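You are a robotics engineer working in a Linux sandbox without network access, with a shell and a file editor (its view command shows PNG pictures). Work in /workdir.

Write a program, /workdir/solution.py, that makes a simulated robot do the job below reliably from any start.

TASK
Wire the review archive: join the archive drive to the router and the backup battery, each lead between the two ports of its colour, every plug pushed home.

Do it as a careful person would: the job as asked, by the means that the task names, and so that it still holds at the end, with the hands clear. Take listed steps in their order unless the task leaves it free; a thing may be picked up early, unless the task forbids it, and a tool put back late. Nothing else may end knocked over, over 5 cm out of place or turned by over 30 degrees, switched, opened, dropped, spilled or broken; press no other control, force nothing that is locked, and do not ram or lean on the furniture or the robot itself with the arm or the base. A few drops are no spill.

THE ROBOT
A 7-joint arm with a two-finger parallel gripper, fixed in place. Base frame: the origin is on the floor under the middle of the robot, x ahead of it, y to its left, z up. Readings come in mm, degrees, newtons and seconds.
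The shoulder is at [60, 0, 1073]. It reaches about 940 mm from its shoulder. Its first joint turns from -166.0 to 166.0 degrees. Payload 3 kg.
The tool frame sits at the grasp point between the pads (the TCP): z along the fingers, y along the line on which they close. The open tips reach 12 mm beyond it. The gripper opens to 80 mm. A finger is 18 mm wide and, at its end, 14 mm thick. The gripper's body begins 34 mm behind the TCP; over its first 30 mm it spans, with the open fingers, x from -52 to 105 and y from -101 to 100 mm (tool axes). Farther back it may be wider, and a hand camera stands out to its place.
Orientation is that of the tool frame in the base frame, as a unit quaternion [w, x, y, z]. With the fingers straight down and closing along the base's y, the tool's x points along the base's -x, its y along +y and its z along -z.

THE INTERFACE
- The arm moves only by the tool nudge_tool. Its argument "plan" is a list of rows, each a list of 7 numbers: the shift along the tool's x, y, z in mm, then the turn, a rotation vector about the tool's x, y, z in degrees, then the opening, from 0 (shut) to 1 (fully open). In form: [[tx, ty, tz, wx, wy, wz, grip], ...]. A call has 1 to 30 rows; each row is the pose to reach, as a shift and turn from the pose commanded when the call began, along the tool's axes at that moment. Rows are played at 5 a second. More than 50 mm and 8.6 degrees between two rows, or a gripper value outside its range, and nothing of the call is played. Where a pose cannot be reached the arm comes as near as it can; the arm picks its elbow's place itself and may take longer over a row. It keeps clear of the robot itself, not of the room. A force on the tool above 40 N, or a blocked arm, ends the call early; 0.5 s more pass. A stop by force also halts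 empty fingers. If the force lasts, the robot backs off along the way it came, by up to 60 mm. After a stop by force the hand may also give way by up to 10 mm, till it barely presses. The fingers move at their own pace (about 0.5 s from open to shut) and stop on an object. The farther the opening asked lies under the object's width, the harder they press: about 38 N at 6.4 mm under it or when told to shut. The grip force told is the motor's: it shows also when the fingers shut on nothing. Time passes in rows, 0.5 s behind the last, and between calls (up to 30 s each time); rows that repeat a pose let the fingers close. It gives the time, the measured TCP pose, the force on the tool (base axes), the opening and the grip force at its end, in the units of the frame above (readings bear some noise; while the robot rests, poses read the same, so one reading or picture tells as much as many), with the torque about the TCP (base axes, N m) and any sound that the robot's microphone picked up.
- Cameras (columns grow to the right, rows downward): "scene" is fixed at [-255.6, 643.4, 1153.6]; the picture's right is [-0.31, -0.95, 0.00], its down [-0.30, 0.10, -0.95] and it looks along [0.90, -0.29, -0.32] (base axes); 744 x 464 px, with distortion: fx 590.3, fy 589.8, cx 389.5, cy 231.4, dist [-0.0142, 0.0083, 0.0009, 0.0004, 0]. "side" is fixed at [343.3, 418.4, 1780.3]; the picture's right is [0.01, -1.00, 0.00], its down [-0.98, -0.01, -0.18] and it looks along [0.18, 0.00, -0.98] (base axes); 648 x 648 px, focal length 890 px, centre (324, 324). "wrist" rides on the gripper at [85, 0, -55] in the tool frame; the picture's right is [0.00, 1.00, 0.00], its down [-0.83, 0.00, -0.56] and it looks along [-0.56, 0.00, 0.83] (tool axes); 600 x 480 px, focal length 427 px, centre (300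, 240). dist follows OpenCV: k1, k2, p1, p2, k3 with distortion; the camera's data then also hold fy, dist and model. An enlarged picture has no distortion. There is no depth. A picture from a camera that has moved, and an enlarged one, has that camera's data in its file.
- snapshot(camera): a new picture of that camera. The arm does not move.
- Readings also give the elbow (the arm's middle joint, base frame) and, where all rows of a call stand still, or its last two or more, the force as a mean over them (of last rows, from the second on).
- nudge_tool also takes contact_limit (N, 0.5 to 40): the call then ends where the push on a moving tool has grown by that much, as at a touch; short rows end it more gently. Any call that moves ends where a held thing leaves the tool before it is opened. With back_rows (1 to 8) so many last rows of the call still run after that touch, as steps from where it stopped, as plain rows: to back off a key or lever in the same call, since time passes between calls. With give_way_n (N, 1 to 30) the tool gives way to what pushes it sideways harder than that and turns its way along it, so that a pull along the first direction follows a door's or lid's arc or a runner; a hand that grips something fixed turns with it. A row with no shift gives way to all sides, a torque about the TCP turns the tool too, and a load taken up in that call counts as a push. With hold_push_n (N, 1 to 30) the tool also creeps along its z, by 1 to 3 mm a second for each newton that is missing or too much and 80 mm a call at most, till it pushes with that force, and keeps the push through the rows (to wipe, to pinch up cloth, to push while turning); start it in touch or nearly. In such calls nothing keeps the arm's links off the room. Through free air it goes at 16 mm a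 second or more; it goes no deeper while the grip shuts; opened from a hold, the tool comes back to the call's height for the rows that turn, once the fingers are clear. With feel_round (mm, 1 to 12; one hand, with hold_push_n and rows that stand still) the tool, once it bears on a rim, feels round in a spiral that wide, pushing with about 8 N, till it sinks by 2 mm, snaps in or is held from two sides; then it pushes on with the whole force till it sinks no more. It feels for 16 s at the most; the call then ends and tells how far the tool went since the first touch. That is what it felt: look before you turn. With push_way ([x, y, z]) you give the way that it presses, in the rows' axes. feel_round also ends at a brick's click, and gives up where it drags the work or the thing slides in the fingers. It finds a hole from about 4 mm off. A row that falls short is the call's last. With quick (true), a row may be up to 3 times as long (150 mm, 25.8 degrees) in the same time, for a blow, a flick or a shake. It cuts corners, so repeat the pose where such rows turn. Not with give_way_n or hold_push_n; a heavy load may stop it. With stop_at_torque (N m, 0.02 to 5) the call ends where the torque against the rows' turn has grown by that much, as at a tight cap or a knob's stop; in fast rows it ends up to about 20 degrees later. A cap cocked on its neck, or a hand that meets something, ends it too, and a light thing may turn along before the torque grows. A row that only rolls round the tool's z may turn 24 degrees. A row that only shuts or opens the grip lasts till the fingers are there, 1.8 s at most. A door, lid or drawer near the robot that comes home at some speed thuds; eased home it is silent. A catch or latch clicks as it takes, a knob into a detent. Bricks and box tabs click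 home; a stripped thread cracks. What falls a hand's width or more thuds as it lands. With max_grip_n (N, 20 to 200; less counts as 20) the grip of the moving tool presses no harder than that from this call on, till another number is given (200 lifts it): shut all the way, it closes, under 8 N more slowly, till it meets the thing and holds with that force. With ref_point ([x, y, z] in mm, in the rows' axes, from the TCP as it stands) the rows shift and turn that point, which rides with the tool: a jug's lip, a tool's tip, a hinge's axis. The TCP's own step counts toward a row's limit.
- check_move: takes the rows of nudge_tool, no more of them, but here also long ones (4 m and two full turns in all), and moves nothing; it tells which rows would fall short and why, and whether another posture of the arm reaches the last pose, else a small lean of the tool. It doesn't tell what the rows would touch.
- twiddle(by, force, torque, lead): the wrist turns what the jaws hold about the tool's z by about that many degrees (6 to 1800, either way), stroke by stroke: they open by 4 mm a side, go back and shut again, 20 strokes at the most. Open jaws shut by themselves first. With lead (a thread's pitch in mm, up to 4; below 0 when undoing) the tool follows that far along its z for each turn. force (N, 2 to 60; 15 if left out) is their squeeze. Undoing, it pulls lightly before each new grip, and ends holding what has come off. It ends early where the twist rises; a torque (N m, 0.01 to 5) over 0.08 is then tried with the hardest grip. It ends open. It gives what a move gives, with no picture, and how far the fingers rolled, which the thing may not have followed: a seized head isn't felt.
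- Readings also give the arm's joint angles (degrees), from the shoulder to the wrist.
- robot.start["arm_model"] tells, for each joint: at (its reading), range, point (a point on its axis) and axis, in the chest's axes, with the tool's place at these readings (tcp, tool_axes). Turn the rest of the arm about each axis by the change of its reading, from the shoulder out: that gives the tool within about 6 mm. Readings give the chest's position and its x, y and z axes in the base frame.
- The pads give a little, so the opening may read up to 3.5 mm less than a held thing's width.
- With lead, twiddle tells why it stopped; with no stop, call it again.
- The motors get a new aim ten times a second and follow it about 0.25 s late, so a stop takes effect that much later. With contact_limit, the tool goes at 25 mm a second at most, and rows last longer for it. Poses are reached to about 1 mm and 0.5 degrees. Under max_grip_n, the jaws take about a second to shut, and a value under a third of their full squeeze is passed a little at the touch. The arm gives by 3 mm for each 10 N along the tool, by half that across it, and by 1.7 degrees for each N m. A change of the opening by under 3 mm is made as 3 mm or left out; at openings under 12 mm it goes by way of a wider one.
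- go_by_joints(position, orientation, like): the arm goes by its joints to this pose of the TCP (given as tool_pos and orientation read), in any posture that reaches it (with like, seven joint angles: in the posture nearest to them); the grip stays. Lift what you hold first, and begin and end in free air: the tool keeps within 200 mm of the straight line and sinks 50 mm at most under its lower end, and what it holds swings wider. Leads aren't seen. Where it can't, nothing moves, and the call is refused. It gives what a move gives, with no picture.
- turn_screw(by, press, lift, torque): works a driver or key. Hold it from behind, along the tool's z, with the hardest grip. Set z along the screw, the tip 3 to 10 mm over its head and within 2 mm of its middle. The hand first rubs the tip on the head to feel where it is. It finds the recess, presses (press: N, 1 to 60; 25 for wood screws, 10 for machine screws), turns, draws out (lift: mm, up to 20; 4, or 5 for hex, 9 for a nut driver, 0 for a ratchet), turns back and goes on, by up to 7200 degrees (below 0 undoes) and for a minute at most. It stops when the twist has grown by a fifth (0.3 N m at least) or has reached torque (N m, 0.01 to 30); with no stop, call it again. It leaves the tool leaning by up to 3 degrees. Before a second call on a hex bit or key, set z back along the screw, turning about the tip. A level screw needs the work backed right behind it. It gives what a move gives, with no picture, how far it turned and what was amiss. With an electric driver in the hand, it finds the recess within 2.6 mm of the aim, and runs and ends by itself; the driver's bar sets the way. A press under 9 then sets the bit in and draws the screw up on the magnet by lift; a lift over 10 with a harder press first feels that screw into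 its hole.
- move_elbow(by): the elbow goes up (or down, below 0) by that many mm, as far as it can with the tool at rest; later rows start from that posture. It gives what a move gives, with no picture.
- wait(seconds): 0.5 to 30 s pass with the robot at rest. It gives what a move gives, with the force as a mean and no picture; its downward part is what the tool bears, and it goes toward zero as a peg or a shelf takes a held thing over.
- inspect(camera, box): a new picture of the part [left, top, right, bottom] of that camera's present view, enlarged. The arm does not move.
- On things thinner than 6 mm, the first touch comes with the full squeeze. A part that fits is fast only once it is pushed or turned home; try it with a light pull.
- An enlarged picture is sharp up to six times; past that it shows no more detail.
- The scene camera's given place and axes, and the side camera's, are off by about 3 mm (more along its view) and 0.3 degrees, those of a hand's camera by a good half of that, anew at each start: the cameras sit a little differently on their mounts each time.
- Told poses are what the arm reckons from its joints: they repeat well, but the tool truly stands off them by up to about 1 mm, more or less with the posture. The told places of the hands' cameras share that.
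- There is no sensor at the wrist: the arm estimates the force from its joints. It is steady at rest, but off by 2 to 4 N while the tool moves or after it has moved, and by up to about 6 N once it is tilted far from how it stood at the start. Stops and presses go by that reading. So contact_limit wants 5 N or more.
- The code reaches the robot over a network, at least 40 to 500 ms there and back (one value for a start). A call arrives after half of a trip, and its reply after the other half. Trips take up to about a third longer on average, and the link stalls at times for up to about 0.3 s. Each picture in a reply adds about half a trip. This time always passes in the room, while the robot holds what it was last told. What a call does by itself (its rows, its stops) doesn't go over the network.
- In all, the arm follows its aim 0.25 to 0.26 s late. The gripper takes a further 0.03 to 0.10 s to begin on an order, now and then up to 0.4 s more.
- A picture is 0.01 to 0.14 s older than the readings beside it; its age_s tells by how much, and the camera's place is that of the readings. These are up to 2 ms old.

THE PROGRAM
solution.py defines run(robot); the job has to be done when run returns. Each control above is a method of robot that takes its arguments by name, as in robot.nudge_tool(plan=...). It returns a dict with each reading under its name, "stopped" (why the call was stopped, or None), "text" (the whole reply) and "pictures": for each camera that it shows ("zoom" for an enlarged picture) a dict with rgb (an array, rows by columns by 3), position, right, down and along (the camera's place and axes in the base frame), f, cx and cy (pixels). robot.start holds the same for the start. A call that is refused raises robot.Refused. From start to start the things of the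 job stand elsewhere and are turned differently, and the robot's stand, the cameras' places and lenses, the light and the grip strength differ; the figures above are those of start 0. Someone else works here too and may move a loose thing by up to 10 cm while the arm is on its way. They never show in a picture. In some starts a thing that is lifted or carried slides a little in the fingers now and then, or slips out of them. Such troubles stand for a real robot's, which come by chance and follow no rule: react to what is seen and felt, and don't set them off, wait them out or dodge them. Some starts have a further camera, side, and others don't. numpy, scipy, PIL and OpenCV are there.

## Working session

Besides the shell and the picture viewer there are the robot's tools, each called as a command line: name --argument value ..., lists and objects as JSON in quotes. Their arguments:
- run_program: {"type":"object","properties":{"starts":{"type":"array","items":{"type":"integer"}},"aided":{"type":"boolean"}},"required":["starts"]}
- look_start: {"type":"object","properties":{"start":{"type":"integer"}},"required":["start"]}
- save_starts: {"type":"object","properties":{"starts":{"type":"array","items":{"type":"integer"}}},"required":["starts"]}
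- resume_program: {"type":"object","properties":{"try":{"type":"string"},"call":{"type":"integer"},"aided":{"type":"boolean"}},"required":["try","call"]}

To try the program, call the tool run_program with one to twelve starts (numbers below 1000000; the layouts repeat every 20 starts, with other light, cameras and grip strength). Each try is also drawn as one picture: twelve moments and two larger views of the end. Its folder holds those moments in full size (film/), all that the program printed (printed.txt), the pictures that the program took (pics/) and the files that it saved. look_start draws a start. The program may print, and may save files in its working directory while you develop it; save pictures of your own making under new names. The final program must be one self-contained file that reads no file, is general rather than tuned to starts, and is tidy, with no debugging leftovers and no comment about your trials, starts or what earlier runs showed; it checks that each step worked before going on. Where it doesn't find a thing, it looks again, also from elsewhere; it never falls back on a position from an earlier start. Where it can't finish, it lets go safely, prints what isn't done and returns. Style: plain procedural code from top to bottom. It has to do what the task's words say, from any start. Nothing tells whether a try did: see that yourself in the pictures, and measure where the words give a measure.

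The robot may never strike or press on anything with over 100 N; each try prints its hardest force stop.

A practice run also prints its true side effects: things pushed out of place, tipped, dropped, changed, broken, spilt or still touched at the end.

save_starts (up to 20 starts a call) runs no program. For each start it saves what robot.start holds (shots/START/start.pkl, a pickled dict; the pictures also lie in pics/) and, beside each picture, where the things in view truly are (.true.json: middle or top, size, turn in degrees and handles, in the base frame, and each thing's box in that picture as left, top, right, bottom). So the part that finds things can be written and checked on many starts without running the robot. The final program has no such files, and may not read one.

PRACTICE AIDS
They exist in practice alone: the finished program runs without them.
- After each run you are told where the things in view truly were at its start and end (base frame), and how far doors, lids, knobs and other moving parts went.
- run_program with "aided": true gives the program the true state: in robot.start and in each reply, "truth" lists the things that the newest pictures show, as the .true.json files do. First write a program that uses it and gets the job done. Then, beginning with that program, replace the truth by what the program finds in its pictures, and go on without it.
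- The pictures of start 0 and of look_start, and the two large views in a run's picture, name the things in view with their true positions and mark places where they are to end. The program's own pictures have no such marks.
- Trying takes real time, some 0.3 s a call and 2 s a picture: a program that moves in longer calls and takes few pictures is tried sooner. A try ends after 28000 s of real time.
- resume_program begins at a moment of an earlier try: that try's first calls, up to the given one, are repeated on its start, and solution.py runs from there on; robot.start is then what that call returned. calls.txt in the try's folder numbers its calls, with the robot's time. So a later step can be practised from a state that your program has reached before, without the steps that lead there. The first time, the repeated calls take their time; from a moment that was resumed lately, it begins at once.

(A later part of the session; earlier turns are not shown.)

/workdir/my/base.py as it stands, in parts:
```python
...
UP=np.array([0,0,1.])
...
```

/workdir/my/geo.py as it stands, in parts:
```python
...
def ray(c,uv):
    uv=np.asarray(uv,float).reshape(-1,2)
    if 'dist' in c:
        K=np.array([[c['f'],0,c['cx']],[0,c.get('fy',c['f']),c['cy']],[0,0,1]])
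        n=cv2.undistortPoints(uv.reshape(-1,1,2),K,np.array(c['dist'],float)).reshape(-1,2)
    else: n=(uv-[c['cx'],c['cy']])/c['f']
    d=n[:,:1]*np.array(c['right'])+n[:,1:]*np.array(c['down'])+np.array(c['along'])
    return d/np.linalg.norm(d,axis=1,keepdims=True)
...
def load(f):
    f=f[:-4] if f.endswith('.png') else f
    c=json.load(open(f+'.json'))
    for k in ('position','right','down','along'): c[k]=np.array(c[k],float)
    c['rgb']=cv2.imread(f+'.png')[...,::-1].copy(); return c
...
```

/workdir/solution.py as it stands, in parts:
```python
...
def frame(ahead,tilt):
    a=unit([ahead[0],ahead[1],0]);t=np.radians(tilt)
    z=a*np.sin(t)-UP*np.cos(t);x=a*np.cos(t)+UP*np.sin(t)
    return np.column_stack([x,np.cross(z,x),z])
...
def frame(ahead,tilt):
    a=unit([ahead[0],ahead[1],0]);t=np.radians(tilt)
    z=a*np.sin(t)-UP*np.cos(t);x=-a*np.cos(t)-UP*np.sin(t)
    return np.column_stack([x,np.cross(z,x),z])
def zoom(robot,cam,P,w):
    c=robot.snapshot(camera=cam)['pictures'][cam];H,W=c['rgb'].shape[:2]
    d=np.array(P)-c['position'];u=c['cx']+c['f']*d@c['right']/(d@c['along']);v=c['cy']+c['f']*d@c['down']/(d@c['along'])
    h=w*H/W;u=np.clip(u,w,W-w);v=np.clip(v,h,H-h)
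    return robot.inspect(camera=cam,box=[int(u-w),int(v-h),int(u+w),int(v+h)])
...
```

View /workdir/runs/005_start0/film.png

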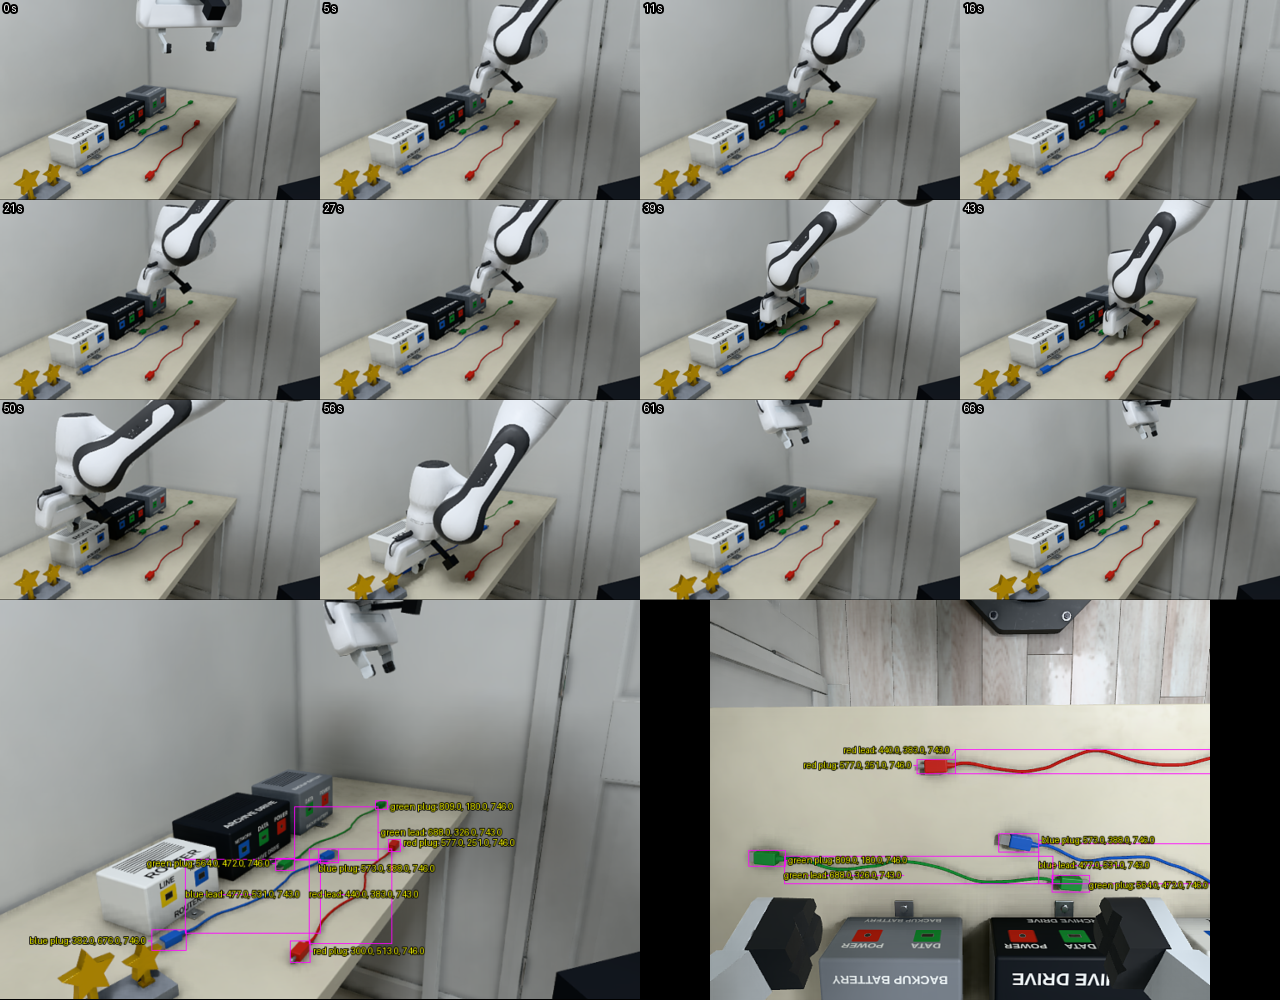

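```bash
cd /workdir; cat > my/m2.py <<'E'
import sys; sys.path.insert(0,'/workdir/my')
from geo import *
np.set_printoptions(precision=1,suppress=True,linewidth=150)
p=np.array([250,480,1000.]);UP=np.array([0,0,1.])
c=load('runs/003_start0/pics/047_zoom');a=(p-c['position'])*[1,1,0];a/=np.linalg.norm(a)
h=np.cross(UP,a);x=-h;z=-UP;y=np.cross(z,x);R=np.column_stack([x,y,z])
def back(c,uv,depth):
    d=ray(c,uv);X=c['position']+d*(((p+a*depth-c['position'])@a)/(d@a))[:,None];return (X-p)@R
print('y dir',y@a)
print('block',back(c,[[251,271],[305,271],[250,190],[305,190]],-21))
print('cam',back(c,[[590,260],[623,215],[540,222],[571,178]],-13))
print('body',back(c,[[325,325],[421,325],[335,339],[412,339]],-98))
print('finger',back(c,[[355,402],[391,402],[352,341],[394,341]],-20))
c=load('runs/003_start0/pics/044_zoom');x=-a;y=np.cross(z,x);R=np.column_stack([x,y,z])
print('body',back(c,[[140,260],[603,260],[160,289],[585,289],[128,120]],-19))
print('finger',back(c,[[323,385],[355,385],[323,350],[298,312],[298,291],[334,341]],-9))
print('cam',back(c,[[338,297],[404,297]],-93))
E
python3 my/m2.py
```

```text
y dir -1.0000000000000002
block [[-52.2  21.  -47.5]
 [-29.2  21.  -47.5]
 [-51.5  21.  -81.8]
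 [-28.5  21.  -81.8]]
cam [[ 93.8  13.  -50.7]
 [106.8  13.  -70.1]
 [ 71.4  13.  -67.1]
 [ 83.7  13.  -85.8]]
body [[-17.8  98.  -43.3]
 [ 17.6  98.  -43.3]
 [-14.1  98.  -38. ]
 [ 14.3  98.  -38. ]]
finger [[ -8.1  20.   11.7]
 [  7.9  20.   11.6]
 [ -9.3  20.  -16.3]
 [  9.1  20.  -16.3]]
body [[  19.    99.7  -51.8]
 [  19.   -98.3  -51.8]
 [  19.    91.9  -39.2]
 [  19.   -91.3  -39.2]
 [  19.   101.1 -110.2]]
finger [[  9.   22.7   7.1]
 [  9.    8.2   7.1]
 [  9.   22.4  -9.2]
 [  9.   33.3 -26.6]
 [  9.   33.1 -36.1]
 [  9.   17.5 -13.4]]
cam [[ 93.   13.  -52.7]
 [ 93.  -11.4 -52.7]]
```

```bash
mkdir -p /workdir/src; cd /workdir; cat > src/00_head.py <<'E'
"""Wire the review archive: plug each lead into the two ports of its colour.

Lengths are in mm, angles in degrees, places in the base frame. The ports are measured once with
the hand camera. Then, plug by plug: map the desk from above, choose a plug, grip it, measure how
it sits in the fingers, push it home and check the seat.
"""
import cv2
import numpy as np
from scipy.optimize import least_squares
from scipy.spatial.transform import Rotation

UP = np.array([0.0, 0.0, 1.0])
LEADS = ("blue", "green", "red")

LABEL = np.array([30.0, 26.0])      # width and height of a port's coloured square
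PORT_HEIGHT = 48.0                  # middle of a port above the desk
BOX_HEIGHT = 96.0                   # the tallest of the devices
BODY = np.array([26.0, 16.0, 13.0])  # length, width and height of a plug's body
BODY_ROUNDING = 1.5
SLEEVE = 10.0                       # length of the strain relief behind the body
TIP = {"blue": 13.0, "green": 9.0, "red": 10.0}

E
cat > src/10_geometry.py <<'E'

# ---------------------------------------------------------------- geometry

def unit(v):
    v = np.asarray(v, float)
    return v / np.linalg.norm(v)


def level(yaw):
    """The horizontal direction with this bearing."""
    return np.array([np.cos(np.radians(yaw)), np.sin(np.radians(yaw)), 0.0])


def bearing(v):
    return float(np.degrees(np.arctan2(v[1], v[0])))


def wrap(angle):
    return (angle + 180.0) % 360.0 - 180.0


def turned(vector):
    return Rotation.from_rotvec(np.array(vector, float), degrees=True).as_matrix()


def turn_of(matrix):
    return Rotation.from_matrix(matrix).as_rotvec(degrees=True)


def flat_axes(yaw):
    """Axes of a level thing: x along the bearing, y to its left, z up."""
    return turned([0.0, 0.0, yaw])


def hand_axes(yaw, tilt):
    """Tool axes: the camera behind, the fingers down and leaning towards the bearing by tilt."""
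    return flat_axes(yaw) @ turned([0.0, 180.0 - tilt, 0.0])

E
cat > src/20_arm.py <<'E'

# ---------------------------------------------------------------- moving

def measured_pose(reply):
    w, x, y, z = reply["orientation"]
    return np.array(reply["tool_pos"], float), Rotation.from_quat([x, y, z, w]).as_matrix()


def take_reading(job, reply):
    """Note a move's reply, and bring the commanded pose back in step where the move fell short."""
    job["reply"] = reply
    pos, axes = measured_pose(reply)
    aim, aim_axes = job["aim"]
    off, askew = np.linalg.norm(pos - aim), np.linalg.norm(turn_of(axes @ aim_axes.T))
    arrived = not reply["stopped"] and off < 2.5 and askew < 1.0
    if not arrived:
        job["aim"] = (pos, axes if askew > 1.0 else aim_axes)
    return arrived


def rows_through(start, poses, grip, step):
    """Rows for nudge_tool along straight lines from start through the poses."""
    origin, origin_axes = pos, axes = start
    rows = []
    for goal, goal_axes in poses:
        turn = turn_of(axes.T @ goal_axes)
        count = int(max(1, np.ceil(np.linalg.norm(goal - pos) / step), np.ceil(np.linalg.norm(turn) / 8.0)))
        for share in np.arange(1, count + 1) / count:
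            shift = origin_axes.T @ (pos + share * (goal - pos) - origin)
            rows.append([*shift, *turn_of(origin_axes.T @ axes @ turned(share * turn)), grip])
        pos, axes = goal, goal_axes
    return np.array(rows)


def travel(job, poses, opening=None, step=40.0, **options):
    """Move through the poses with the fingers this far apart; True if the last one was reached."""
    if opening is not None:
        job["grip"] = opening / 80.0
    origin, origin_axes = job["aim"]
    rows = rows_through(job["aim"], poses, job["grip"], step)
    stops = [(origin + origin_axes @ row[:3], origin_axes @ turned(row[3:6])) for row in rows]
    for first in range(0, len(stops), 20):
        part = stops[first:first + 20]
        plan = rows_through(job["aim"], part, job["grip"], 49.0)
        reply = job["robot"].nudge_tool(plan=plan[:30].tolist(), **options)
        job["aim"] = part[-1]
        if not take_reading(job, reply) and (reply["stopped"] or "out of reach" in reply["text"]):
            return False
    return True


def move(job, pos, axes=None, **options):
    return travel(job, [(np.asarray(pos, float), job["aim"][1] if axes is None else axes)], **options)


def set_opening(job, opening):
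    move(job, job["aim"][0], opening=opening)
    return job["reply"]["opening"]


def rise(job, height):
    """Go straight up until the TCP is at least this high."""
    pos = job["aim"][0]
    return pos[2] > height - 3.0 or move(job, [pos[0], pos[1], height])


def swing_to(job, pos, axes):
    """Go by joints through free air, into the posture with the elbow up."""
    azimuth = bearing(pos - [60.0, 0.0, 0.0])
    roll = wrap(azimuth - bearing(np.cross(axes[:, 1], UP)) + 45.0) - 45.0
    x, y, z, w = Rotation.from_matrix(axes).as_quat()
    try:
        reply = job["robot"].go_by_joints(position=pos.tolist(), orientation=[w, x, y, z],
                                          like=[azimuth, 15.0, 0.0, 110.0, 0.0, 50.0, roll])
    except job["robot"].Refused:
        return move(job, pos, axes)
    job["aim"] = (pos, axes)
    return take_reading(job, reply)

E
cat > src/30_camera.py <<'E'

# ---------------------------------------------------------------- cameras

def as_view(picture):
    """A picture with its camera's axes as one matrix: columns right, down, along."""
    axes = np.column_stack([picture["right"], picture["down"], picture["along"]])
    return {"rgb": picture["rgb"], "pos": np.array(picture["position"], float),
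            "axes": Rotation.from_matrix(axes).as_matrix(), "f": picture["f"],
            "centre": np.array([picture["cx"], picture["cy"]]) - 0.5}


def remounted(view, mount):
    """The view with a correction of the camera's mount: a shift and a turn in its own axes."""
    return {**view, "pos": view["pos"] + view["axes"] @ mount[:3], "axes": view["axes"] @ turned(mount[3:])}


def project(view, points):
    local = (np.asarray(points, float) - view["pos"]) @ view["axes"]
    return view["centre"] + view["f"] * local[..., :2] / np.maximum(local[..., 2:], 1e-3)


def rays(view, pixels):
    flat = (np.asarray(pixels, float) - view["centre"]) / view["f"]
    return np.concatenate([flat, np.ones_like(flat[..., :1])], axis=-1) @ view["axes"].T


def at_height(view, pixels, z):
    ray = rays(view, pixels)
    return view["pos"] + ray * (z - view["pos"][2]) / np.minimum(ray[..., 2:], -1e-3)


def snapshot(job):
    return remounted(as_view(job["robot"].snapshot(camera="wrist")["pictures"]["wrist"]), job["mount"])


def enlarged(job, view, pixel, width):
    """An enlargement of the hand camera's present view, so many pixels wide round this pixel."""
    size = np.array(view["rgb"].shape[1::-1])
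    span = np.round(size * min(1.0, width / size[0]))
    corner = np.clip(np.round(pixel - span / 2), 0, size - span)
    reply = job["robot"].inspect(camera="wrist", box=[int(v) for v in (*corner, *(corner + span))])
    return remounted(as_view(reply["pictures"]["zoom"]), job["mount"])


def sample(image, pixels):
    """The image's values at these pixels, which may lie between whole ones."""
    grid = np.asarray(pixels, np.float32)
    flat = grid.reshape(-1, grid.shape[-2], 2)
    values = cv2.remap(image, flat, None, cv2.INTER_LINEAR, borderMode=cv2.BORDER_REPLICATE)
    return values.reshape(grid.shape[:-1] + image.shape[2:])


def chroma(rgb, colour):
    """By how much each pixel leans to the colour."""
    red, green, blue = np.moveaxis(rgb.astype(np.float32), -1, 0)
    if colour == "yellow":
        return np.minimum(red, green) - blue
    if colour == "red":
        return red - np.maximum(green, blue)
    return green - np.maximum(red, blue) if colour == "green" else blue - np.maximum(red, green)


def colour_mask(rgb, colour):
    purity = chroma(rgb, colour) / (rgb.max(axis=-1) + 25.0)
    if colour == "red":
        return (purity > 0.30) & (chroma(rgb, "yellow") < 0.4 * chroma(rgb, "red"))
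    return purity > {"yellow": 0.42, "green": 0.20, "blue": 0.22}[colour]


def edge_offsets(image, pixels, normals, reach):
    """How far along each outward normal the image falls off most steeply, and how steeply."""
    steps = np.linspace(-reach, reach, 41)
    profile = sample(image, pixels[:, None] + steps[:, None] * normals[:, None])
    fall = np.maximum(profile[:, :-2] - profile[:, 2:], 0.0)
    steepest = fall.max(axis=1, keepdims=True)
    near = np.abs(np.arange(fall.shape[1]) - fall.argmax(axis=1)[:, None]) <= 6
    weight = np.maximum(fall - 0.4 * steepest, 0.0) * near + 1e-6
    return weight @ steps[1:-1] / weight.sum(axis=1), steepest[:, 0]

E
cat > src/40_ports.py <<'E'

# ---------------------------------------------------------------- finding the ports

def sharp_corners(image, quad):
    """The corners of a coloured square, from straight lines through its four edges."""
    lines = []
    for start, end in zip(quad, np.roll(quad, -1, axis=0)):
        along = unit(end - start)
        normal = np.array([along[1], -along[0]])
        pixels = start + np.linspace(0.18, 0.82, 24)[:, None] * (end - start)
        reach = max(2.0, 0.05 * np.sqrt(cv2.contourArea(quad.astype(np.float32))))
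        offsets, _ = edge_offsets(image, pixels, np.tile(normal, (len(pixels), 1)), reach)
        edge = (pixels + offsets[:, None] * normal).astype(np.float32)
        dx, dy, x, y = cv2.fitLine(edge, cv2.DIST_HUBER, 0.5, 0.01, 0.01).ravel()
        lines.append(np.cross([x, y, 1.0], [x + dx, y + dy, 1.0]))
    corners = np.cross(np.roll(lines, 1, axis=0), lines)
    return corners[:, :2] / corners[:, 2:]


def label_corners(port):
    """Top left, top right, bottom right and bottom left, as seen from in front of the port."""
    offsets = np.array([[0, 1, 1], [0, -1, 1], [0, -1, -1], [0, 1, -1]]) * [0.0, *LABEL / 2]
    return port[:3] + offsets @ flat_axes(port[3]).T


def find_labels(view):
    """The port labels that show whole: (colour, corner pixels, [x, y, z, bearing into the port])."""
    found = []
    size = np.array(view["rgb"].shape[1::-1])
    for colour in (*LEADS, "yellow"):
        mask = colour_mask(view["rgb"], colour).astype(np.uint8)
        contours, links = cv2.findContours(mask, cv2.RETR_CCOMP, cv2.CHAIN_APPROX_NONE)
        image = cv2.GaussianBlur(chroma(view["rgb"], colour), (0, 0), 0.8)
        for contour, link in zip(contours, links[0] if contours else ()):
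            area = cv2.contourArea(contour)
            if link[3] >= 0 or link[2] < 0 or area < 200:
                continue
            quad = cv2.approxPolyN(cv2.convexHull(contour).astype(np.float32), 4).reshape(-1, 2).astype(float)
            if len(quad) != 4 or area < 0.9 * cv2.contourArea(quad.astype(np.float32)):
                continue
            if quad.min() < 3 or (size - quad).min() < 4:
                continue
            quad = sharp_corners(image, quad)
            ray = rays(view, quad)
            rise_of = ray[:, 2] / np.linalg.norm(ray[:, :2], axis=1)
            quad = np.roll(quad, -int(np.argmax(rise_of + np.roll(rise_of, -1))), axis=0)
            ray = rays(view, quad.mean(axis=0))
            guess = [*view["pos"] + ray * view["f"] * LABEL[0] / np.linalg.norm(quad[1] - quad[0]), bearing(ray)]
            fit = least_squares(lambda port: (project(view, label_corners(port)) - quad).ravel(), guess)
            if np.abs(fit.fun).max() < 0.5 + 0.025 * np.sqrt(area):
                found.append((colour, quad, fit.x))
    return found


def note_labels(ports, view):
    """Add the view's labels to the ports that they belong to, or as new ports."""
    for colour, quad, guess in find_labels(view):
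        same = [port for port in ports if port["colour"] == colour and np.linalg.norm(
            project(view, port["pos"]) - quad.mean(axis=0)) < 1.3 * np.linalg.norm(quad[1] - quad[0])]
        if same:
            same[0]["seen"].append((view, quad))
        else:
            ports.append({"colour": colour, "pos": guess[:3], "yaw": guess[3], "seen": [(view, quad)]})


def adjust_ports(ports, mount_slack):
    """Fit all ports, and the camera's mount, to all that was seen of them; returns the mount."""
    def misfit(values):
        errors = [values[:6] / mount_slack]
        for port, place in zip(ports, values[6:].reshape(-1, 4)):
            for view, quad in port["seen"]:
                spread = 0.12 + 0.0004 * view["f"]
                errors.append((project(remounted(view, values[:6]), label_corners(place)) - quad).ravel() / spread)
        return np.concatenate(errors)

    guess = np.concatenate([np.zeros(6)] + [[*port["pos"], port["yaw"]] for port in ports])
    values = least_squares(misfit, guess, loss="soft_l1", x_scale="jac", max_nfev=25).x
    for port, place in zip(ports, values[6:].reshape(-1, 4)):
        port["pos"], port["yaw"] = place[:3], place[3]
    return values[:6]


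def all_ports_seen(ports):
    return all(sum(port["colour"] == colour for port in ports) >= 2 for colour in LEADS)


def work_place(job):
    """Roughly where the coloured things are, from the fixed camera."""
    view = as_view(job["robot"].snapshot(camera="scene")["pictures"]["scene"])
    pos = job["aim"][0]
    rows, columns = np.nonzero(colour_mask(view["rgb"], "green") | colour_mask(view["rgb"], "blue"))
    pixels = np.column_stack([columns, rows]) if len(rows) > 30 else view["centre"][None]
    return np.median(at_height(view, pixels, pos[2] - 300.0), axis=0)


def spot_ports(job):
    """Look along the desk from well above until two ports of each colour have shown."""
    ports = []
    middle = work_place(job)
    azimuth, distance = bearing(middle), np.linalg.norm(middle[:2])
    for swing, nearer in ((0, 0), (15, 0), (-15, 0), (0, 90), (30, 40), (-30, 40), (0, -90), (50, 0), (-50, 0)):
        ahead = level(azimuth + swing)
        pos = ahead * np.clip(distance - 190.0 + nearer, 380.0, 640.0) + UP * (middle[2] + 220.0)
        swing_to(job, pos, hand_axes(azimuth + swing, 10.0))
        note_labels(ports, snapshot(job))
        if swing < 0 and all_ports_seen(ports):
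            break
    if ports:
        adjust_ports(ports, np.full(6, 1e-3))
    return ports


def survey_ports(job):
    """Measure every port from close by, in the posture that will plug it; True if all are there."""
    ports = spot_ports(job)
    if not ports:
        return False
    across = level(np.median([port["yaw"] for port in ports]) - 90.0)
    height = np.median([port["pos"][2] for port in ports])
    ports = sorted((port for port in ports if abs(port["pos"][2] - height) < 30.0), key=lambda p: p["pos"] @ across)
    for port in ports:
        ahead = level(port["yaw"])
        pos = port["pos"] - 85.0 * ahead + UP * (height + 55.0 - port["pos"][2])
        axes = hand_axes(port["yaw"], 18.0)
        above = (np.array([pos[0], pos[1], job["aim"][0][2]]), axes)
        travel(job, [above, (pos, axes)])
        view = snapshot(job)
        note_labels(ports, view)
        if port["colour"] in LEADS:
            note_labels(ports, enlarged(job, view, project(view, port["pos"]), 150))
        adjust_ports(ports, np.full(6, 1e-3))
    job["mount"] = adjust_ports(ports, np.array([0.6, 0.6, 0.6, 0.15, 0.15, 0.15]))
    ports = sorted((port for port in ports if len(port["seen"]) > 1), key=lambda p: p["pos"] @ across)
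    job["ports"] = ports
    job["desk"] = float(np.median([port["pos"][2] for port in ports])) - PORT_HEIGHT
    job["yaw"] = float(np.mean([port["yaw"] for port in ports]))
    return all_ports_seen(ports)

E
cat > src/x_survey.py <<'E'
import pickle
def run(robot):
    np.set_printoptions(precision=2,suppress=True,linewidth=170)
    job={"robot":robot,"aim":measured_pose(robot.start),"reply":robot.start,"grip":1.0,"mount":np.zeros(6)}
    ok=survey_ports(job)
    print(ok,job['mount'],job['desk'],job['yaw'],job['reply']['time'])
    for p in job['ports']: print(p['colour'],p['pos'],round(p['yaw'],2),len(p['seen']))
    mid=np.mean([p['pos'] for p in job['ports']],axis=0);n=level(job['yaw']);u=level(job['yaw']-90)
    rise(job,job['desk']+200)
    for du in (-200,0,200):
        axes=hand_axes(job['yaw'],-26)
        cam=mid-n*165+u*du;cam[2]=job['desk']+520
        swing_to(job,cam-axes@[85,0,-55],axes);v=snapshot(job);print(v['pos'],job['reply']['joint angles'])
    pickle.dump({k:([{a:b for a,b in p.items() if a!='seen'} for p in v] if k=='ports' else v) for k,v in job.items() if k not in('robot','reply')},open('job.pkl','wb'))
E
cat src/00* src/10* src/20* src/30* src/40* src/x_survey.py > solution.py; python3 -c "
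import sys; sys.path.insert(0,'my')
from geo import load,glob
from solution import *
np.set_printoptions(precision=2,suppress=True,linewidth=170)
print(hand_axes(0,15))
ports=[]
for f in sorted(glob.glob('runs/003_start0/pics/*_wrist.png')+glob.glob('runs/003_start0/pics/0[012]*_zoom.png')):
    v=as_view(load(f)); print(f[-14:],[(c,p) for c,q,p in find_labels(v)]); note_labels(ports,v)
import time;t=time.time()
print(adjust_ports(ports,np.array([0.6, 0.6, 0.6, 0.15, 0.15, 0.15])),time.time()-t)
for p in ports: print(p['colour'],p['pos'],p['yaw'],len(p['seen']))
"
```

```text
[[-0.97  0.    0.26]
 [ 0.    1.    0.  ]
 [-0.26  0.   -0.97]]
/000_wrist.png [('blue', array([480.96, 623.15, 786.48,  45.66])), ('yellow', array([435.  , 675.78, 781.64,  46.49]))]
/004_wrist.png [('blue', array([479.67, 620.28, 788.25,  47.59])), ('yellow', array([432.34, 674.78, 786.28,  49.08]))]
s/005_zoom.png [('blue', array([479.33, 620.07, 788.48,  45.44]))]
/007_wrist.png [('blue', array([556.42, 541.73, 789.13,  45.23])), ('green', array([598.25, 499.62, 789.3 ,  44.7 ]))]
s/008_zoom.png [('blue', array([556.81, 542.15, 788.88,  45.39]))]
/011_wrist.png [('blue', array([556.12, 540.18, 788.92,  44.94])), ('green', array([598.47, 498.87, 788.88,  45.21])), ('red', array([640.66, 457.05, 788.9 ,  44.54]))]
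s/012_zoom.png [('green', array([599.03, 499.44, 788.54,  45.49]))]
/014_wrist.png [('green', array([598.89, 498.28, 788.86,  45.25])), ('red', array([641.15, 456.64, 788.83,  45.15]))]
s/015_zoom.png []
/017_wrist.png [('green', array([719.34, 379.26, 788.54,  45.29])), ('red', array([769.58, 330.57, 788.45,  44.54]))]
s/019_zoom.png [('green', array([719.52, 379.47, 788.44,  45.5 ]))]
/021_wrist.png [('green', array([720.09, 380.23, 787.88,  45.62])), ('red', array([769.13, 329.79, 788.37,  45.49]))]
s/022_zoom.png []
/026_wrist.png []
s/027_zoom.png []
/032_wrist.png []
/038_wrist.png []
[-0.4   0.13  0.5  -0.09 -0.12  0.24] 0.32493066787719727
blue [480.89 620.28 788.37] 45.13246857959063 3
yellow [431.74 670.4  788.24] 45.72728559662736 2
blue [558.27 542.22 788.8 ] 44.820283817281286 3
green [600.58 499.68 788.56] 44.779408959837994 4
red [642.73 457.16 788.58] 43.934508216293295 2
green [721.19 379.85 788.31] 45.002439511069014 3
red [770.56 330.18 788.34] 44.39246641394732 2
```

```bash
cd /workdir; python3 - <<'E'
s=open('src/40_ports.py').read()
s=s.replace('''                spread = 0.12 + 0.0004 * view["f"]
                errors.append((project(remounted(view, values[:6]), label_corners(place)) - quad).ravel() / spread)
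''','''                error = (project(remounted(view, values[:6]), label_corners(place)) - quad).ravel()
                outward = unit((quad - quad.mean(axis=0)).ravel())  # blur changes the size, so trust it less
                errors.append((error - 0.8 * (error @ outward) * outward) / (0.12 + 0.0004 * view["f"]))
''')
open('src/40_ports.py','w').write(s)
E
cat src/00* src/10* src/20* src/30* src/40* src/x_survey.py > solution.py
```

```text
(no output)
```

run_program --starts '[0,1,2,3,4,5,6,7,8,9]'

```text
start 0: the program ran to its end; ended at 46 s after 36 calls; force stops 0; side effects: none; picture: runs/006_start0/film.png
truly, at the start (base frame, mm): blue lead middle [477.0, 531.0, 743.0]; blue plug middle [382.0, 676.0, 746.0], turned 34.0 degrees; blue plug middle [573.0, 388.0, 746.0], turned -146.0 degrees; green lead middle [688.0, 326.0, 743.0]; green plug middle [564.0, 472.0, 746.0], turned 40.0 degrees; green plug middle [809.0, 180.0, 746.0], turned -140.0 degrees; red lead middle [440.0, 383.0, 743.0]; red plug middle [300.0, 513.0, 746.0], turned 47.0 degrees; red plug middle [577.0, 251.0, 746.0], turned -133.0 degrees; medium star middle [328.0, 747.0, 779.0], turned -45.0 degrees
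truly, at the end (base frame, mm): blue lead middle [477.0, 531.0, 743.0]; blue plug middle [382.0, 676.0, 746.0], turned 34.0 degrees; blue plug middle [573.0, 388.0, 746.0], turned -146.0 degrees; green lead middle [688.0, 326.0, 743.0]; green plug middle [564.0, 472.0, 746.0], turned 40.0 degrees; green plug middle [809.0, 180.0, 746.0], turned -140.0 degrees; red lead middle [440.0, 383.0, 743.0]; red plug middle [300.0, 513.0, 746.0], turned 47.0 degrees; red plug middle [577.0, 251.0, 746.0], turned -133.0 degrees
True [ 0.37  0.51  1.75 -0.01 -0.05  0.18] 739.6837994604986 44.936092064552795 31.6
yellow [431.56 671.67 787.51] 44.21 3
blue [481.   622.   787.68] 44.99 5
blue [558.73 544.   787.82] 45.17 6
green [601.33 501.61 787.68] 44.82 6
red [644.14 459.34 787.53] 45.23 5
green [721.36 380.82 788.12] 45.1 4
red [770.9  331.66 787.98] 45.02 3
[ 352.21  513.92 1247.77] [48.3, 51.7, 30.6, 25.7, -15.8, 128.5, 20.8]
[ 484.97  385.58 1258.24] [43.9, 42.0, -2.4, 38.6, 0.1, 125.7, -3.3]
[ 540.27  327.59 1256.75] [37.8, 50.1, -3.5, 24.2, -2.3, 131.2, -11.3]

start 1: the program ran to its end; ended at 34 s after 34 calls; force stops 0; side effects: none; picture: runs/006_start1/film.png
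truly, at the start (base frame, mm): blue lead middle [454.0, 488.0, 743.0]; blue plug middle [347.0, 623.0, 746.0], turned 39.0 degrees; blue plug middle [562.0, 353.0, 746.0], turned -141.0 degrees; green lead middle [498.0, 366.0, 743.0]; green plug middle [352.0, 489.0, 746.0], turned 49.0 degrees; green plug middle [641.0, 240.0, 746.0], turned -131.0 degrees; red lead middle [347.0, 388.0, 743.0]; red plug middle [215.0, 526.0, 746.0], turned 43.0 degrees; red plug middle [476.0, 247.0, 746.0], turned -137.0 degrees; medium star middle [292.0, 712.0, 779.0], turned -45.0 degrees; large star middle [248.0, 756.0, 790.0], turned -45.0 degrees
truly, at the end (base frame, mm): blue lead middle [454.0, 488.0, 743.0]; blue plug middle [347.0, 623.0, 746.0], turned 39.0 degrees; blue plug middle [562.0, 353.0, 746.0], turned -141.0 degrees; green lead middle [498.0, 366.0, 743.0]; green plug middle [352.0, 489.0, 746.0], turned 49.0 degrees; green plug middle [641.0, 240.0, 746.0], turned -131.0 degrees; red lead middle [347.0, 388.0, 743.0]; red plug middle [215.0, 526.0, 746.0], turned 43.0 degrees; red plug middle [476.0, 247.0, 746.0], turned -137.0 degrees
True [ 0.05 -0.2   0.19  0.19 -0.24  0.18] 739.3470240745637 44.80997621493407 22.8
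yellow [394.49 637.06 787.52] 43.96 3
blue [444.77 588.35 786.96] 44.63 4
blue [522.79 510.4  787.03] 45.2 5
green [564.78 467.42 787.4 ] 44.79 6
red [607.15 425.07 787.35] 44.91 6
green [685.41 347.49 787.13] 44.97 6
red [734.84 297.86 787.35] 45.2 3
[ 306.74  493.51 1258.79] [51.8, 29.4, 11.3, 60.5, 2.6, 115.3, 18.8]
[ 447.24  352.41 1258.09] [41.4, 23.1, 1.9, 69.4, -1.5, 113.3, -1.7]
[ 588.94  209.31 1258.29] [33.5, 34.0, -11.9, 53.3, -3.2, 117.4, -23.6]

start 2: the program ran to its end; ended at 50 s after 34 calls; force stops 0; side effects: none; picture: runs/006_start2/film.png
truly, at the start (base frame, mm): blue lead middle [273.0, 490.0, 743.0]; blue plug middle [134.0, 593.0, 746.0], turned 54.0 degrees; blue plug middle [412.0, 388.0, 747.0], turned -126.0 degrees; green lead middle [411.0, 358.0, 743.0]; green plug middle [300.0, 513.0, 746.0], turned 35.0 degrees; green plug middle [519.0, 201.0, 746.0], turned -145.0 degrees; red lead middle [228.0, 346.0, 743.0]; red plug middle [87.0, 475.0, 746.0], turned 47.0 degrees; red plug middle [366.0, 215.0, 746.0], turned -133.0 degrees; medium star middle [151.0, 712.0, 779.0], turned -45.0 degrees; large star middle [107.0, 756.0, 790.0], turned -45.0 degrees
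truly, at the end (base frame, mm): blue lead middle [273.0, 490.0, 743.0]; blue plug middle [134.0, 593.0, 746.0], turned 54.0 degrees; blue plug middle [412.0, 388.0, 747.0], turned -126.0 degrees; green lead middle [411.0, 358.0, 743.0]; green plug middle [300.0, 513.0, 746.0], turned 35.0 degrees; green plug middle [519.0, 201.0, 746.0], turned -145.0 degrees; red lead middle [228.0, 346.0, 743.0]; red plug middle [87.0, 475.0, 746.0], turned 47.0 degrees; red plug middle [366.0, 215.0, 746.0], turned -133.0 degrees
True [-1.67 -0.01 -1.29 -0.05  0.13 -0.07] 738.020170839703 45.009720385698465 35.0
yellow [254.06 636.68 786.12] 44.78 2
blue [303.82 587.67 786.  ] 45.17 4
blue [381.82 510.17 786.11] 45.0 5
green [424.29 467.69 786.02] 45.06 6
red [466.55 424.93 786.3 ] 44.99 4
green [544.84 347.61 785.98] 45.13 4
red [594.79 298.35 785.73] 44.94 3
[ 168.14  491.28 1259.17] [48.5, 15.2, 25.6, 83.7, 6.5, 105.4, 30.2]
[ 308.73  349.38 1259.48] [48.3, 2.9, 3.9, 97.6, 3.2, 105.1, 7.5]
[ 450.53  207.88 1258.78] [36.9, 4.6, -4.6, 95.6, -5.3, 105.0, -12.9]

start 3: the program ran to its end; ended at 43 s after 36 calls; force stops 0; side effects: none; picture: runs/006_start3/film.png
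truly, at the start (base frame, mm): blue lead middle [454.0, 547.0, 743.0]; blue plug middle [348.0, 683.0, 746.0], turned 39.0 degrees; blue plug middle [563.0, 414.0, 746.0], turned -141.0 degrees; green lead middle [596.0, 437.0, 743.0]; green plug middle [451.0, 561.0, 746.0], turned 49.0 degrees; green plug middle [739.0, 312.0, 746.0], turned -131.0 degrees; red lead middle [492.0, 389.0, 743.0]; red plug middle [383.0, 545.0, 746.0], turned 34.0 degrees; red plug middle [598.0, 230.0, 746.0], turned -146.0 degrees
truly, at the end (base frame, mm): blue lead middle [454.0, 547.0, 743.0]; blue plug middle [348.0, 683.0, 746.0], turned 39.0 degrees; blue plug middle [563.0, 414.0, 746.0], turned -141.0 degrees; green lead middle [596.0, 437.0, 743.0]; green plug middle [451.0, 561.0, 746.0], turned 49.0 degrees; green plug middle [739.0, 312.0, 746.0], turned -131.0 degrees; red lead middle [492.0, 389.0, 743.0]; red plug middle [383.0, 545.0, 746.0], turned 34.0 degrees; red plug middle [598.0, 230.0, 746.0], turned -146.0 degrees
True [-1.29  0.89 -0.31  0.07  0.23 -0.19] 738.4186897178341 44.998792825825795 30.6
yellow [398.12 704.78 786.42] 46.2 2
blue [447.69 655.21 786.38] 45.06 5
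blue [525.26 577.72 786.42] 44.97 5
green [567.4  534.99 786.29] 44.69 6
red [609.66 492.4  786.25] 44.58 5
green [686.47 414.04 786.63] 44.7 3
red [735.27 364.37 786.91] 44.81 4
[ 326.78  537.07 1240.88] [52.6, 51.3, 24.0, 26.7, -10.3, 125.6, 22.4]
[ 451.8   416.98 1258.74] [45.7, 39.9, 1.6, 42.2, 0.1, 123.6, 2.4]
[ 549.1   317.38 1257.64] [36.4, 49.8, -2.0, 25.0, -3.7, 130.7, -11.9]

start 4: the program ran to its end; ended at 28 s after 34 calls; force stops 0; side effects: none; picture: runs/006_start4/film.png
truly, at the start (base frame, mm): blue lead middle [451.0, 460.0, 743.0]; blue plug middle [334.0, 584.0, 746.0], turned 41.0 degrees; blue plug middle [585.0, 354.0, 746.0], turned -127.0 degrees; green lead middle [542.0, 360.0, 744.0]; green plug middle [433.0, 516.0, 746.0], turned 35.0 degrees; green plug middle [650.0, 203.0, 746.0], turned -145.0 degrees; red lead middle [378.0, 360.0, 743.0]; red plug middle [230.0, 481.0, 746.0], turned 50.0 degrees; red plug middle [523.0, 236.0, 746.0], turned -130.0 degrees
truly, at the end (base frame, mm): blue lead middle [451.0, 460.0, 743.0]; blue plug middle [334.0, 584.0, 746.0], turned 41.0 degrees; blue plug middle [585.0, 354.0, 746.0], turned -127.0 degrees; green lead middle [542.0, 360.0, 744.0]; green plug middle [433.0, 516.0, 746.0], turned 35.0 degrees; green plug middle [650.0, 203.0, 746.0], turned -145.0 degrees; red lead middle [378.0, 360.0, 743.0]; red plug middle [230.0, 481.0, 746.0], turned 50.0 degrees; red plug middle [523.0, 236.0, 746.0], turned -130.0 degrees
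True [-1.08  0.32  0.41  0.1  -0.09 -0.03] 739.6659015325785 44.892472798960625 19.1
yellow [431.81 600.61 787.67] 44.92 4
blue [481.79 551.58 787.27] 44.81 5
blue [559.09 473.05 787.76] 44.87 6
green [601.48 430.64 787.53] 44.85 6
red [643.8  388.12 787.52] 45.09 5
green [721.13 309.88 787.84] 44.62 5
red [770.2  260.2  787.74] 45.08 3
[ 343.13  455.2  1259.14] [49.1, 25.8, 8.6, 65.6, 2.0, 114.1, 13.3]
[ 484.43  313.6  1258.94] [36.2, 23.9, 3.1, 68.2, -3.9, 113.6, -6.2]
[ 626.33  172.9  1259.44] [29.1, 43.9, -14.7, 36.7, -2.3, 123.5, -29.4]

start 5: the program ran to its end; ended at 44 s after 42 calls; force stops 0; side effects: none; picture: runs/006_start5/film.png
truly, at the start (base frame, mm): blue lead middle [470.0, 457.0, 743.0]; blue plug middle [323.0, 547.0, 746.0], turned 59.0 degrees; blue plug middle [618.0, 368.0, 746.0], turned -121.0 degrees; green lead middle [576.0, 291.0, 743.0]; green plug middle [451.0, 435.0, 746.0], turned 41.0 degrees; green plug middle [699.0, 146.0, 746.0], turned -139.0 degrees; red lead middle [403.0, 425.0, 743.0]; red plug middle [261.0, 553.0, 746.0], turned 47.0 degrees; red plug middle [542.0, 295.0, 746.0], turned -133.0 degrees; medium star middle [363.0, 712.0, 779.0], turned -45.0 degrees; large star middle [319.0, 756.0, 790.0], turned -45.0 degrees
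truly, at the end (base frame, mm): blue lead middle [470.0, 457.0, 743.0]; blue plug middle [323.0, 547.0, 746.0], turned 59.0 degrees; blue plug middle [618.0, 368.0, 746.0], turned -121.0 degrees; green lead middle [576.0, 291.0, 743.0]; green plug middle [451.0, 435.0, 746.0], turned 41.0 degrees; green plug middle [699.0, 146.0, 746.0], turned -139.0 degrees; red lead middle [403.0, 425.0, 743.0]; red plug middle [261.0, 553.0, 746.0], turned 47.0 degrees; red plug middle [542.0, 295.0, 746.0], turned -133.0 degrees
True [-2.87  2.46  1.43 -0.2   0.05 -0.11] 742.6422290243885 44.96212061860471 32.2
yellow [467.38 636.8  790.1 ] 44.84 5
blue [516.83 586.63 790.41] 44.84 7
blue [593.97 508.53 790.65] 45.24 7
green [636.44 466.11 790.65] 44.86 7
red [678.74 423.57 790.64] 44.97 5
green [756.64 345.57 790.6 ] 45.06 5
red [805.84 295.92 791.09] 44.93 3
[ 387.61  484.52 1255.87] [42.3, 53.7, 44.4, 23.9, -27.9, 132.1, 19.2]
[ 524.4   348.82 1260.94] [36.1, 47.0, 8.5, 29.6, -9.3, 129.6, -6.2]
[ 536.8   333.42 1260.44] [35.3, 49.4, 7.3, 25.0, -9.6, 131.4, -8.1]

start 6: the program ran to its end; ended at 42 s after 36 calls; force stops 0; side effects: none; picture: runs/006_start6/film.png
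truly, at the start (base frame, mm): blue lead middle [463.0, 519.0, 743.0]; blue plug middle [330.0, 628.0, 746.0], turned 54.0 degrees; blue plug middle [584.0, 396.0, 746.0], turned -139.0 degrees; green lead middle [635.0, 398.0, 743.0]; green plug middle [514.0, 546.0, 746.0], turned 39.0 degrees; green plug middle [753.0, 249.0, 746.0], turned -141.0 degrees; red lead middle [400.0, 452.0, 743.0]; red plug middle [255.0, 576.0, 746.0], turned 49.0 degrees; red plug middle [543.0, 326.0, 746.0], turned -131.0 degrees
truly, at the end (base frame, mm): blue lead middle [463.0, 519.0, 743.0]; blue plug middle [330.0, 628.0, 746.0], turned 54.0 degrees; blue plug middle [584.0, 396.0, 746.0], turned -139.0 degrees; green lead middle [635.0, 398.0, 743.0]; green plug middle [514.0, 546.0, 746.0], turned 39.0 degrees; green plug middle [753.0, 249.0, 746.0], turned -141.0 degrees; red lead middle [400.0, 452.0, 743.0]; red plug middle [255.0, 576.0, 746.0], turned 49.0 degrees; red plug middle [543.0, 326.0, 746.0], turned -131.0 degrees
True [-0.2   0.6   0.88  0.02  0.03  0.02] 739.8064202887879 44.9656550772105 29.3
yellow [431.05 670.87 788.19] 44.93 3
blue [480.92 621.92 787.81] 44.93 4
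blue [558.5  543.87 787.85] 44.88 5
green [600.64 501.33 787.9 ] 44.81 5
red [643.17 459.08 787.81] 45.04 5
green [720.97 381.53 787.66] 45.28 5
red [770.97 332.22 787.48] 44.89 3
[ 352.06  514.48 1248.93] [52.5, 52.7, 18.2, 21.7, -7.3, 129.9, 18.3]
[ 484.74  384.97 1258.91] [44.6, 40.7, -4.0, 40.7, 1.0, 124.5, -3.7]
[ 538.94  329.67 1258.31] [38.3, 50.3, -5.0, 23.8, -1.1, 131.6, -11.4]

start 7: the program ran to its end; ended at 50 s after 36 calls; force stops 0; side effects: none; picture: runs/006_start7/film.png
truly, at the start (base frame, mm): blue lead middle [451.0, 328.0, 743.0]; blue plug middle [331.0, 452.0, 746.0], turned 44.0 degrees; blue plug middle [572.0, 205.0, 746.0], turned -136.0 degrees; green lead middle [562.0, 165.0, 743.0]; green plug middle [414.0, 285.0, 746.0], turned 51.0 degrees; green plug middle [709.0, 44.0, 746.0], turned -129.0 degrees; red lead middle [403.0, 210.0, 743.0]; red plug middle [289.0, 362.0, 746.0], turned 36.0 degrees; red plug middle [515.0, 55.0, 746.0], turned -144.0 degrees
truly, at the end (base frame, mm): blue lead middle [451.0, 328.0, 743.0]; blue plug middle [331.0, 452.0, 746.0], turned 44.0 degrees; blue plug middle [572.0, 205.0, 746.0], turned -136.0 degrees; green lead middle [562.0, 165.0, 743.0]; green plug middle [414.0, 285.0, 746.0], turned 51.0 degrees; green plug middle [709.0, 44.0, 746.0], turned -129.0 degrees; red lead middle [403.0, 210.0, 743.0]; red plug middle [289.0, 362.0, 746.0], turned 36.0 degrees; red plug middle [515.0, 55.0, 746.0], turned -144.0 degrees
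True [ 0.35 -0.14  1.54  0.08 -0.03  0.06] 740.1436985160302 44.79673493821836 33.4
yellow [361.78 530.89 788.14] 45.07 3
blue [411.38 481.63 787.92] 44.78 4
blue [488.84 403.13 788.16] 44.87 5
green [531.67 361.23 787.87] 44.68 7
red [574.44 318.86 787.7 ] 44.99 5
green [651.89 240.7  788.16] 44.63 4
red [701.13 191.11 788.26] 44.56 4
[ 273.22  388.2  1258.65] [42.2, 5.0, 15.5, 94.9, 4.4, 105.7, 13.7]
[ 414.01  245.61 1258.35] [31.0, 3.2, 6.6, 96.9, -3.7, 105.7, -7.3]
[ 554.81  104.31 1258.35] [42.7, 16.0, -27.9, 82.7, -5.7, 105.9, -30.8]

start 8: the program ran to its end; ended at 44 s after 34 calls; force stops 0; side effects: none; picture: runs/006_start8/film.png
truly, at the start (base frame, mm): blue lead middle [334.0, 440.0, 743.0]; blue plug middle [221.0, 571.0, 746.0], turned 41.0 degrees; blue plug middle [448.0, 311.0, 746.0], turned -139.0 degrees; green lead middle [461.0, 255.0, 743.0]; green plug middle [312.0, 373.0, 746.0], turned 51.0 degrees; green plug middle [609.0, 136.0, 746.0], turned -129.0 degrees; red lead middle [406.0, 224.0, 743.0]; red plug middle [250.0, 334.0, 746.0], turned 54.0 degrees; red plug middle [560.0, 111.0, 746.0], turned -126.0 degrees
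truly, at the end (base frame, mm): blue lead middle [334.0, 440.0, 743.0]; blue plug middle [221.0, 571.0, 746.0], turned 41.0 degrees; blue plug middle [448.0, 311.0, 746.0], turned -139.0 degrees; green lead middle [461.0, 255.0, 743.0]; green plug middle [312.0, 373.0, 746.0], turned 51.0 degrees; green plug middle [609.0, 136.0, 746.0], turned -129.0 degrees; red lead middle [406.0, 224.0, 743.0]; red plug middle [250.0, 334.0, 746.0], turned 54.0 degrees; red plug middle [560.0, 111.0, 746.0], turned -126.0 degrees
True [ 1.73  0.62  4.9   0.1   0.02 -0.09] 740.9189070704595 44.93505271396619 30.5
yellow [290.46 601.   789.27] 44.86 4
blue [340.25 552.12 788.99] 45.11 6
blue [418.14 474.39 788.75] 45.07 7
green [460.43 431.81 788.83] 44.76 7
red [502.75 389.32 789.02] 45.06 7
green [580.62 311.67 788.92] 44.94 6
red [630.51 262.3  788.75] 44.75 5
[ 202.3   458.76 1255.95] [46.6, 10.6, 21.8, 88.5, 6.6, 105.4, 24.2]
[ 343.43  317.35 1255.64] [34.4, 2.2, 13.1, 98.1, 0.8, 105.6, 2.9]
[ 485.22  175.56 1255.85] [45.7, 7.6, -19.4, 92.0, -5.6, 105.4, -19.2]

start 9: the program ran to its end; ended at 32 s after 36 calls; force stops 0; side effects: none; picture: runs/006_start9/film.png
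truly, at the start (base frame, mm): blue lead middle [553.0, 418.0, 743.0]; blue plug middle [430.0, 537.0, 746.0], turned 46.0 degrees; blue plug middle [682.0, 303.0, 746.0], turned -132.0 degrees; green lead middle [548.0, 325.0, 743.0]; green plug middle [384.0, 422.0, 746.0], turned 59.0 degrees; green plug middle [711.0, 226.0, 746.0], turned -121.0 degrees; red lead middle [456.0, 498.0, 744.0]; red plug middle [288.0, 587.0, 746.0], turned 57.0 degrees; red plug middle [628.0, 416.0, 746.0], turned -115.0 degrees
truly, at the end (base frame, mm): blue lead middle [553.0, 418.0, 743.0]; blue plug middle [430.0, 537.0, 746.0], turned 46.0 degrees; blue plug middle [682.0, 303.0, 746.0], turned -132.0 degrees; green lead middle [548.0, 325.0, 743.0]; green plug middle [384.0, 422.0, 746.0], turned 59.0 degrees; green plug middle [711.0, 226.0, 746.0], turned -121.0 degrees; red lead middle [456.0, 498.0, 744.0]; red plug middle [288.0, 587.0, 746.0], turned 57.0 degrees; red plug middle [628.0, 416.0, 746.0], turned -115.0 degrees
True [ 1.02 -1.35 -1.57  0.1   0.02 -0.  ] 740.1676935327399 44.78150866765641 22.4
yellow [430.54 671.27 787.68] 43.26 2
blue [479.88 621.64 788.17] 45.18 4
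blue [557.72 543.91 788.3 ] 44.71 4
green [600.49 501.9  788.2 ] 44.88 6
red [642.86 459.43 788.15] 45.38 5
green [720.41 381.52 788.18] 45.19 5
red [769.98 332.16 788.03] 44.85 5
[ 351.05  512.39 1249.91] [45.3, 50.6, 36.1, 29.7, -18.6, 126.9, 22.2]
[ 481.17  384.12 1261.05] [42.4, 40.8, 1.1, 40.5, -1.6, 124.6, -2.0]
[ 542.97  319.52 1260.36] [36.5, 48.8, -1.6, 26.5, -3.9, 130.3, -11.4]
```

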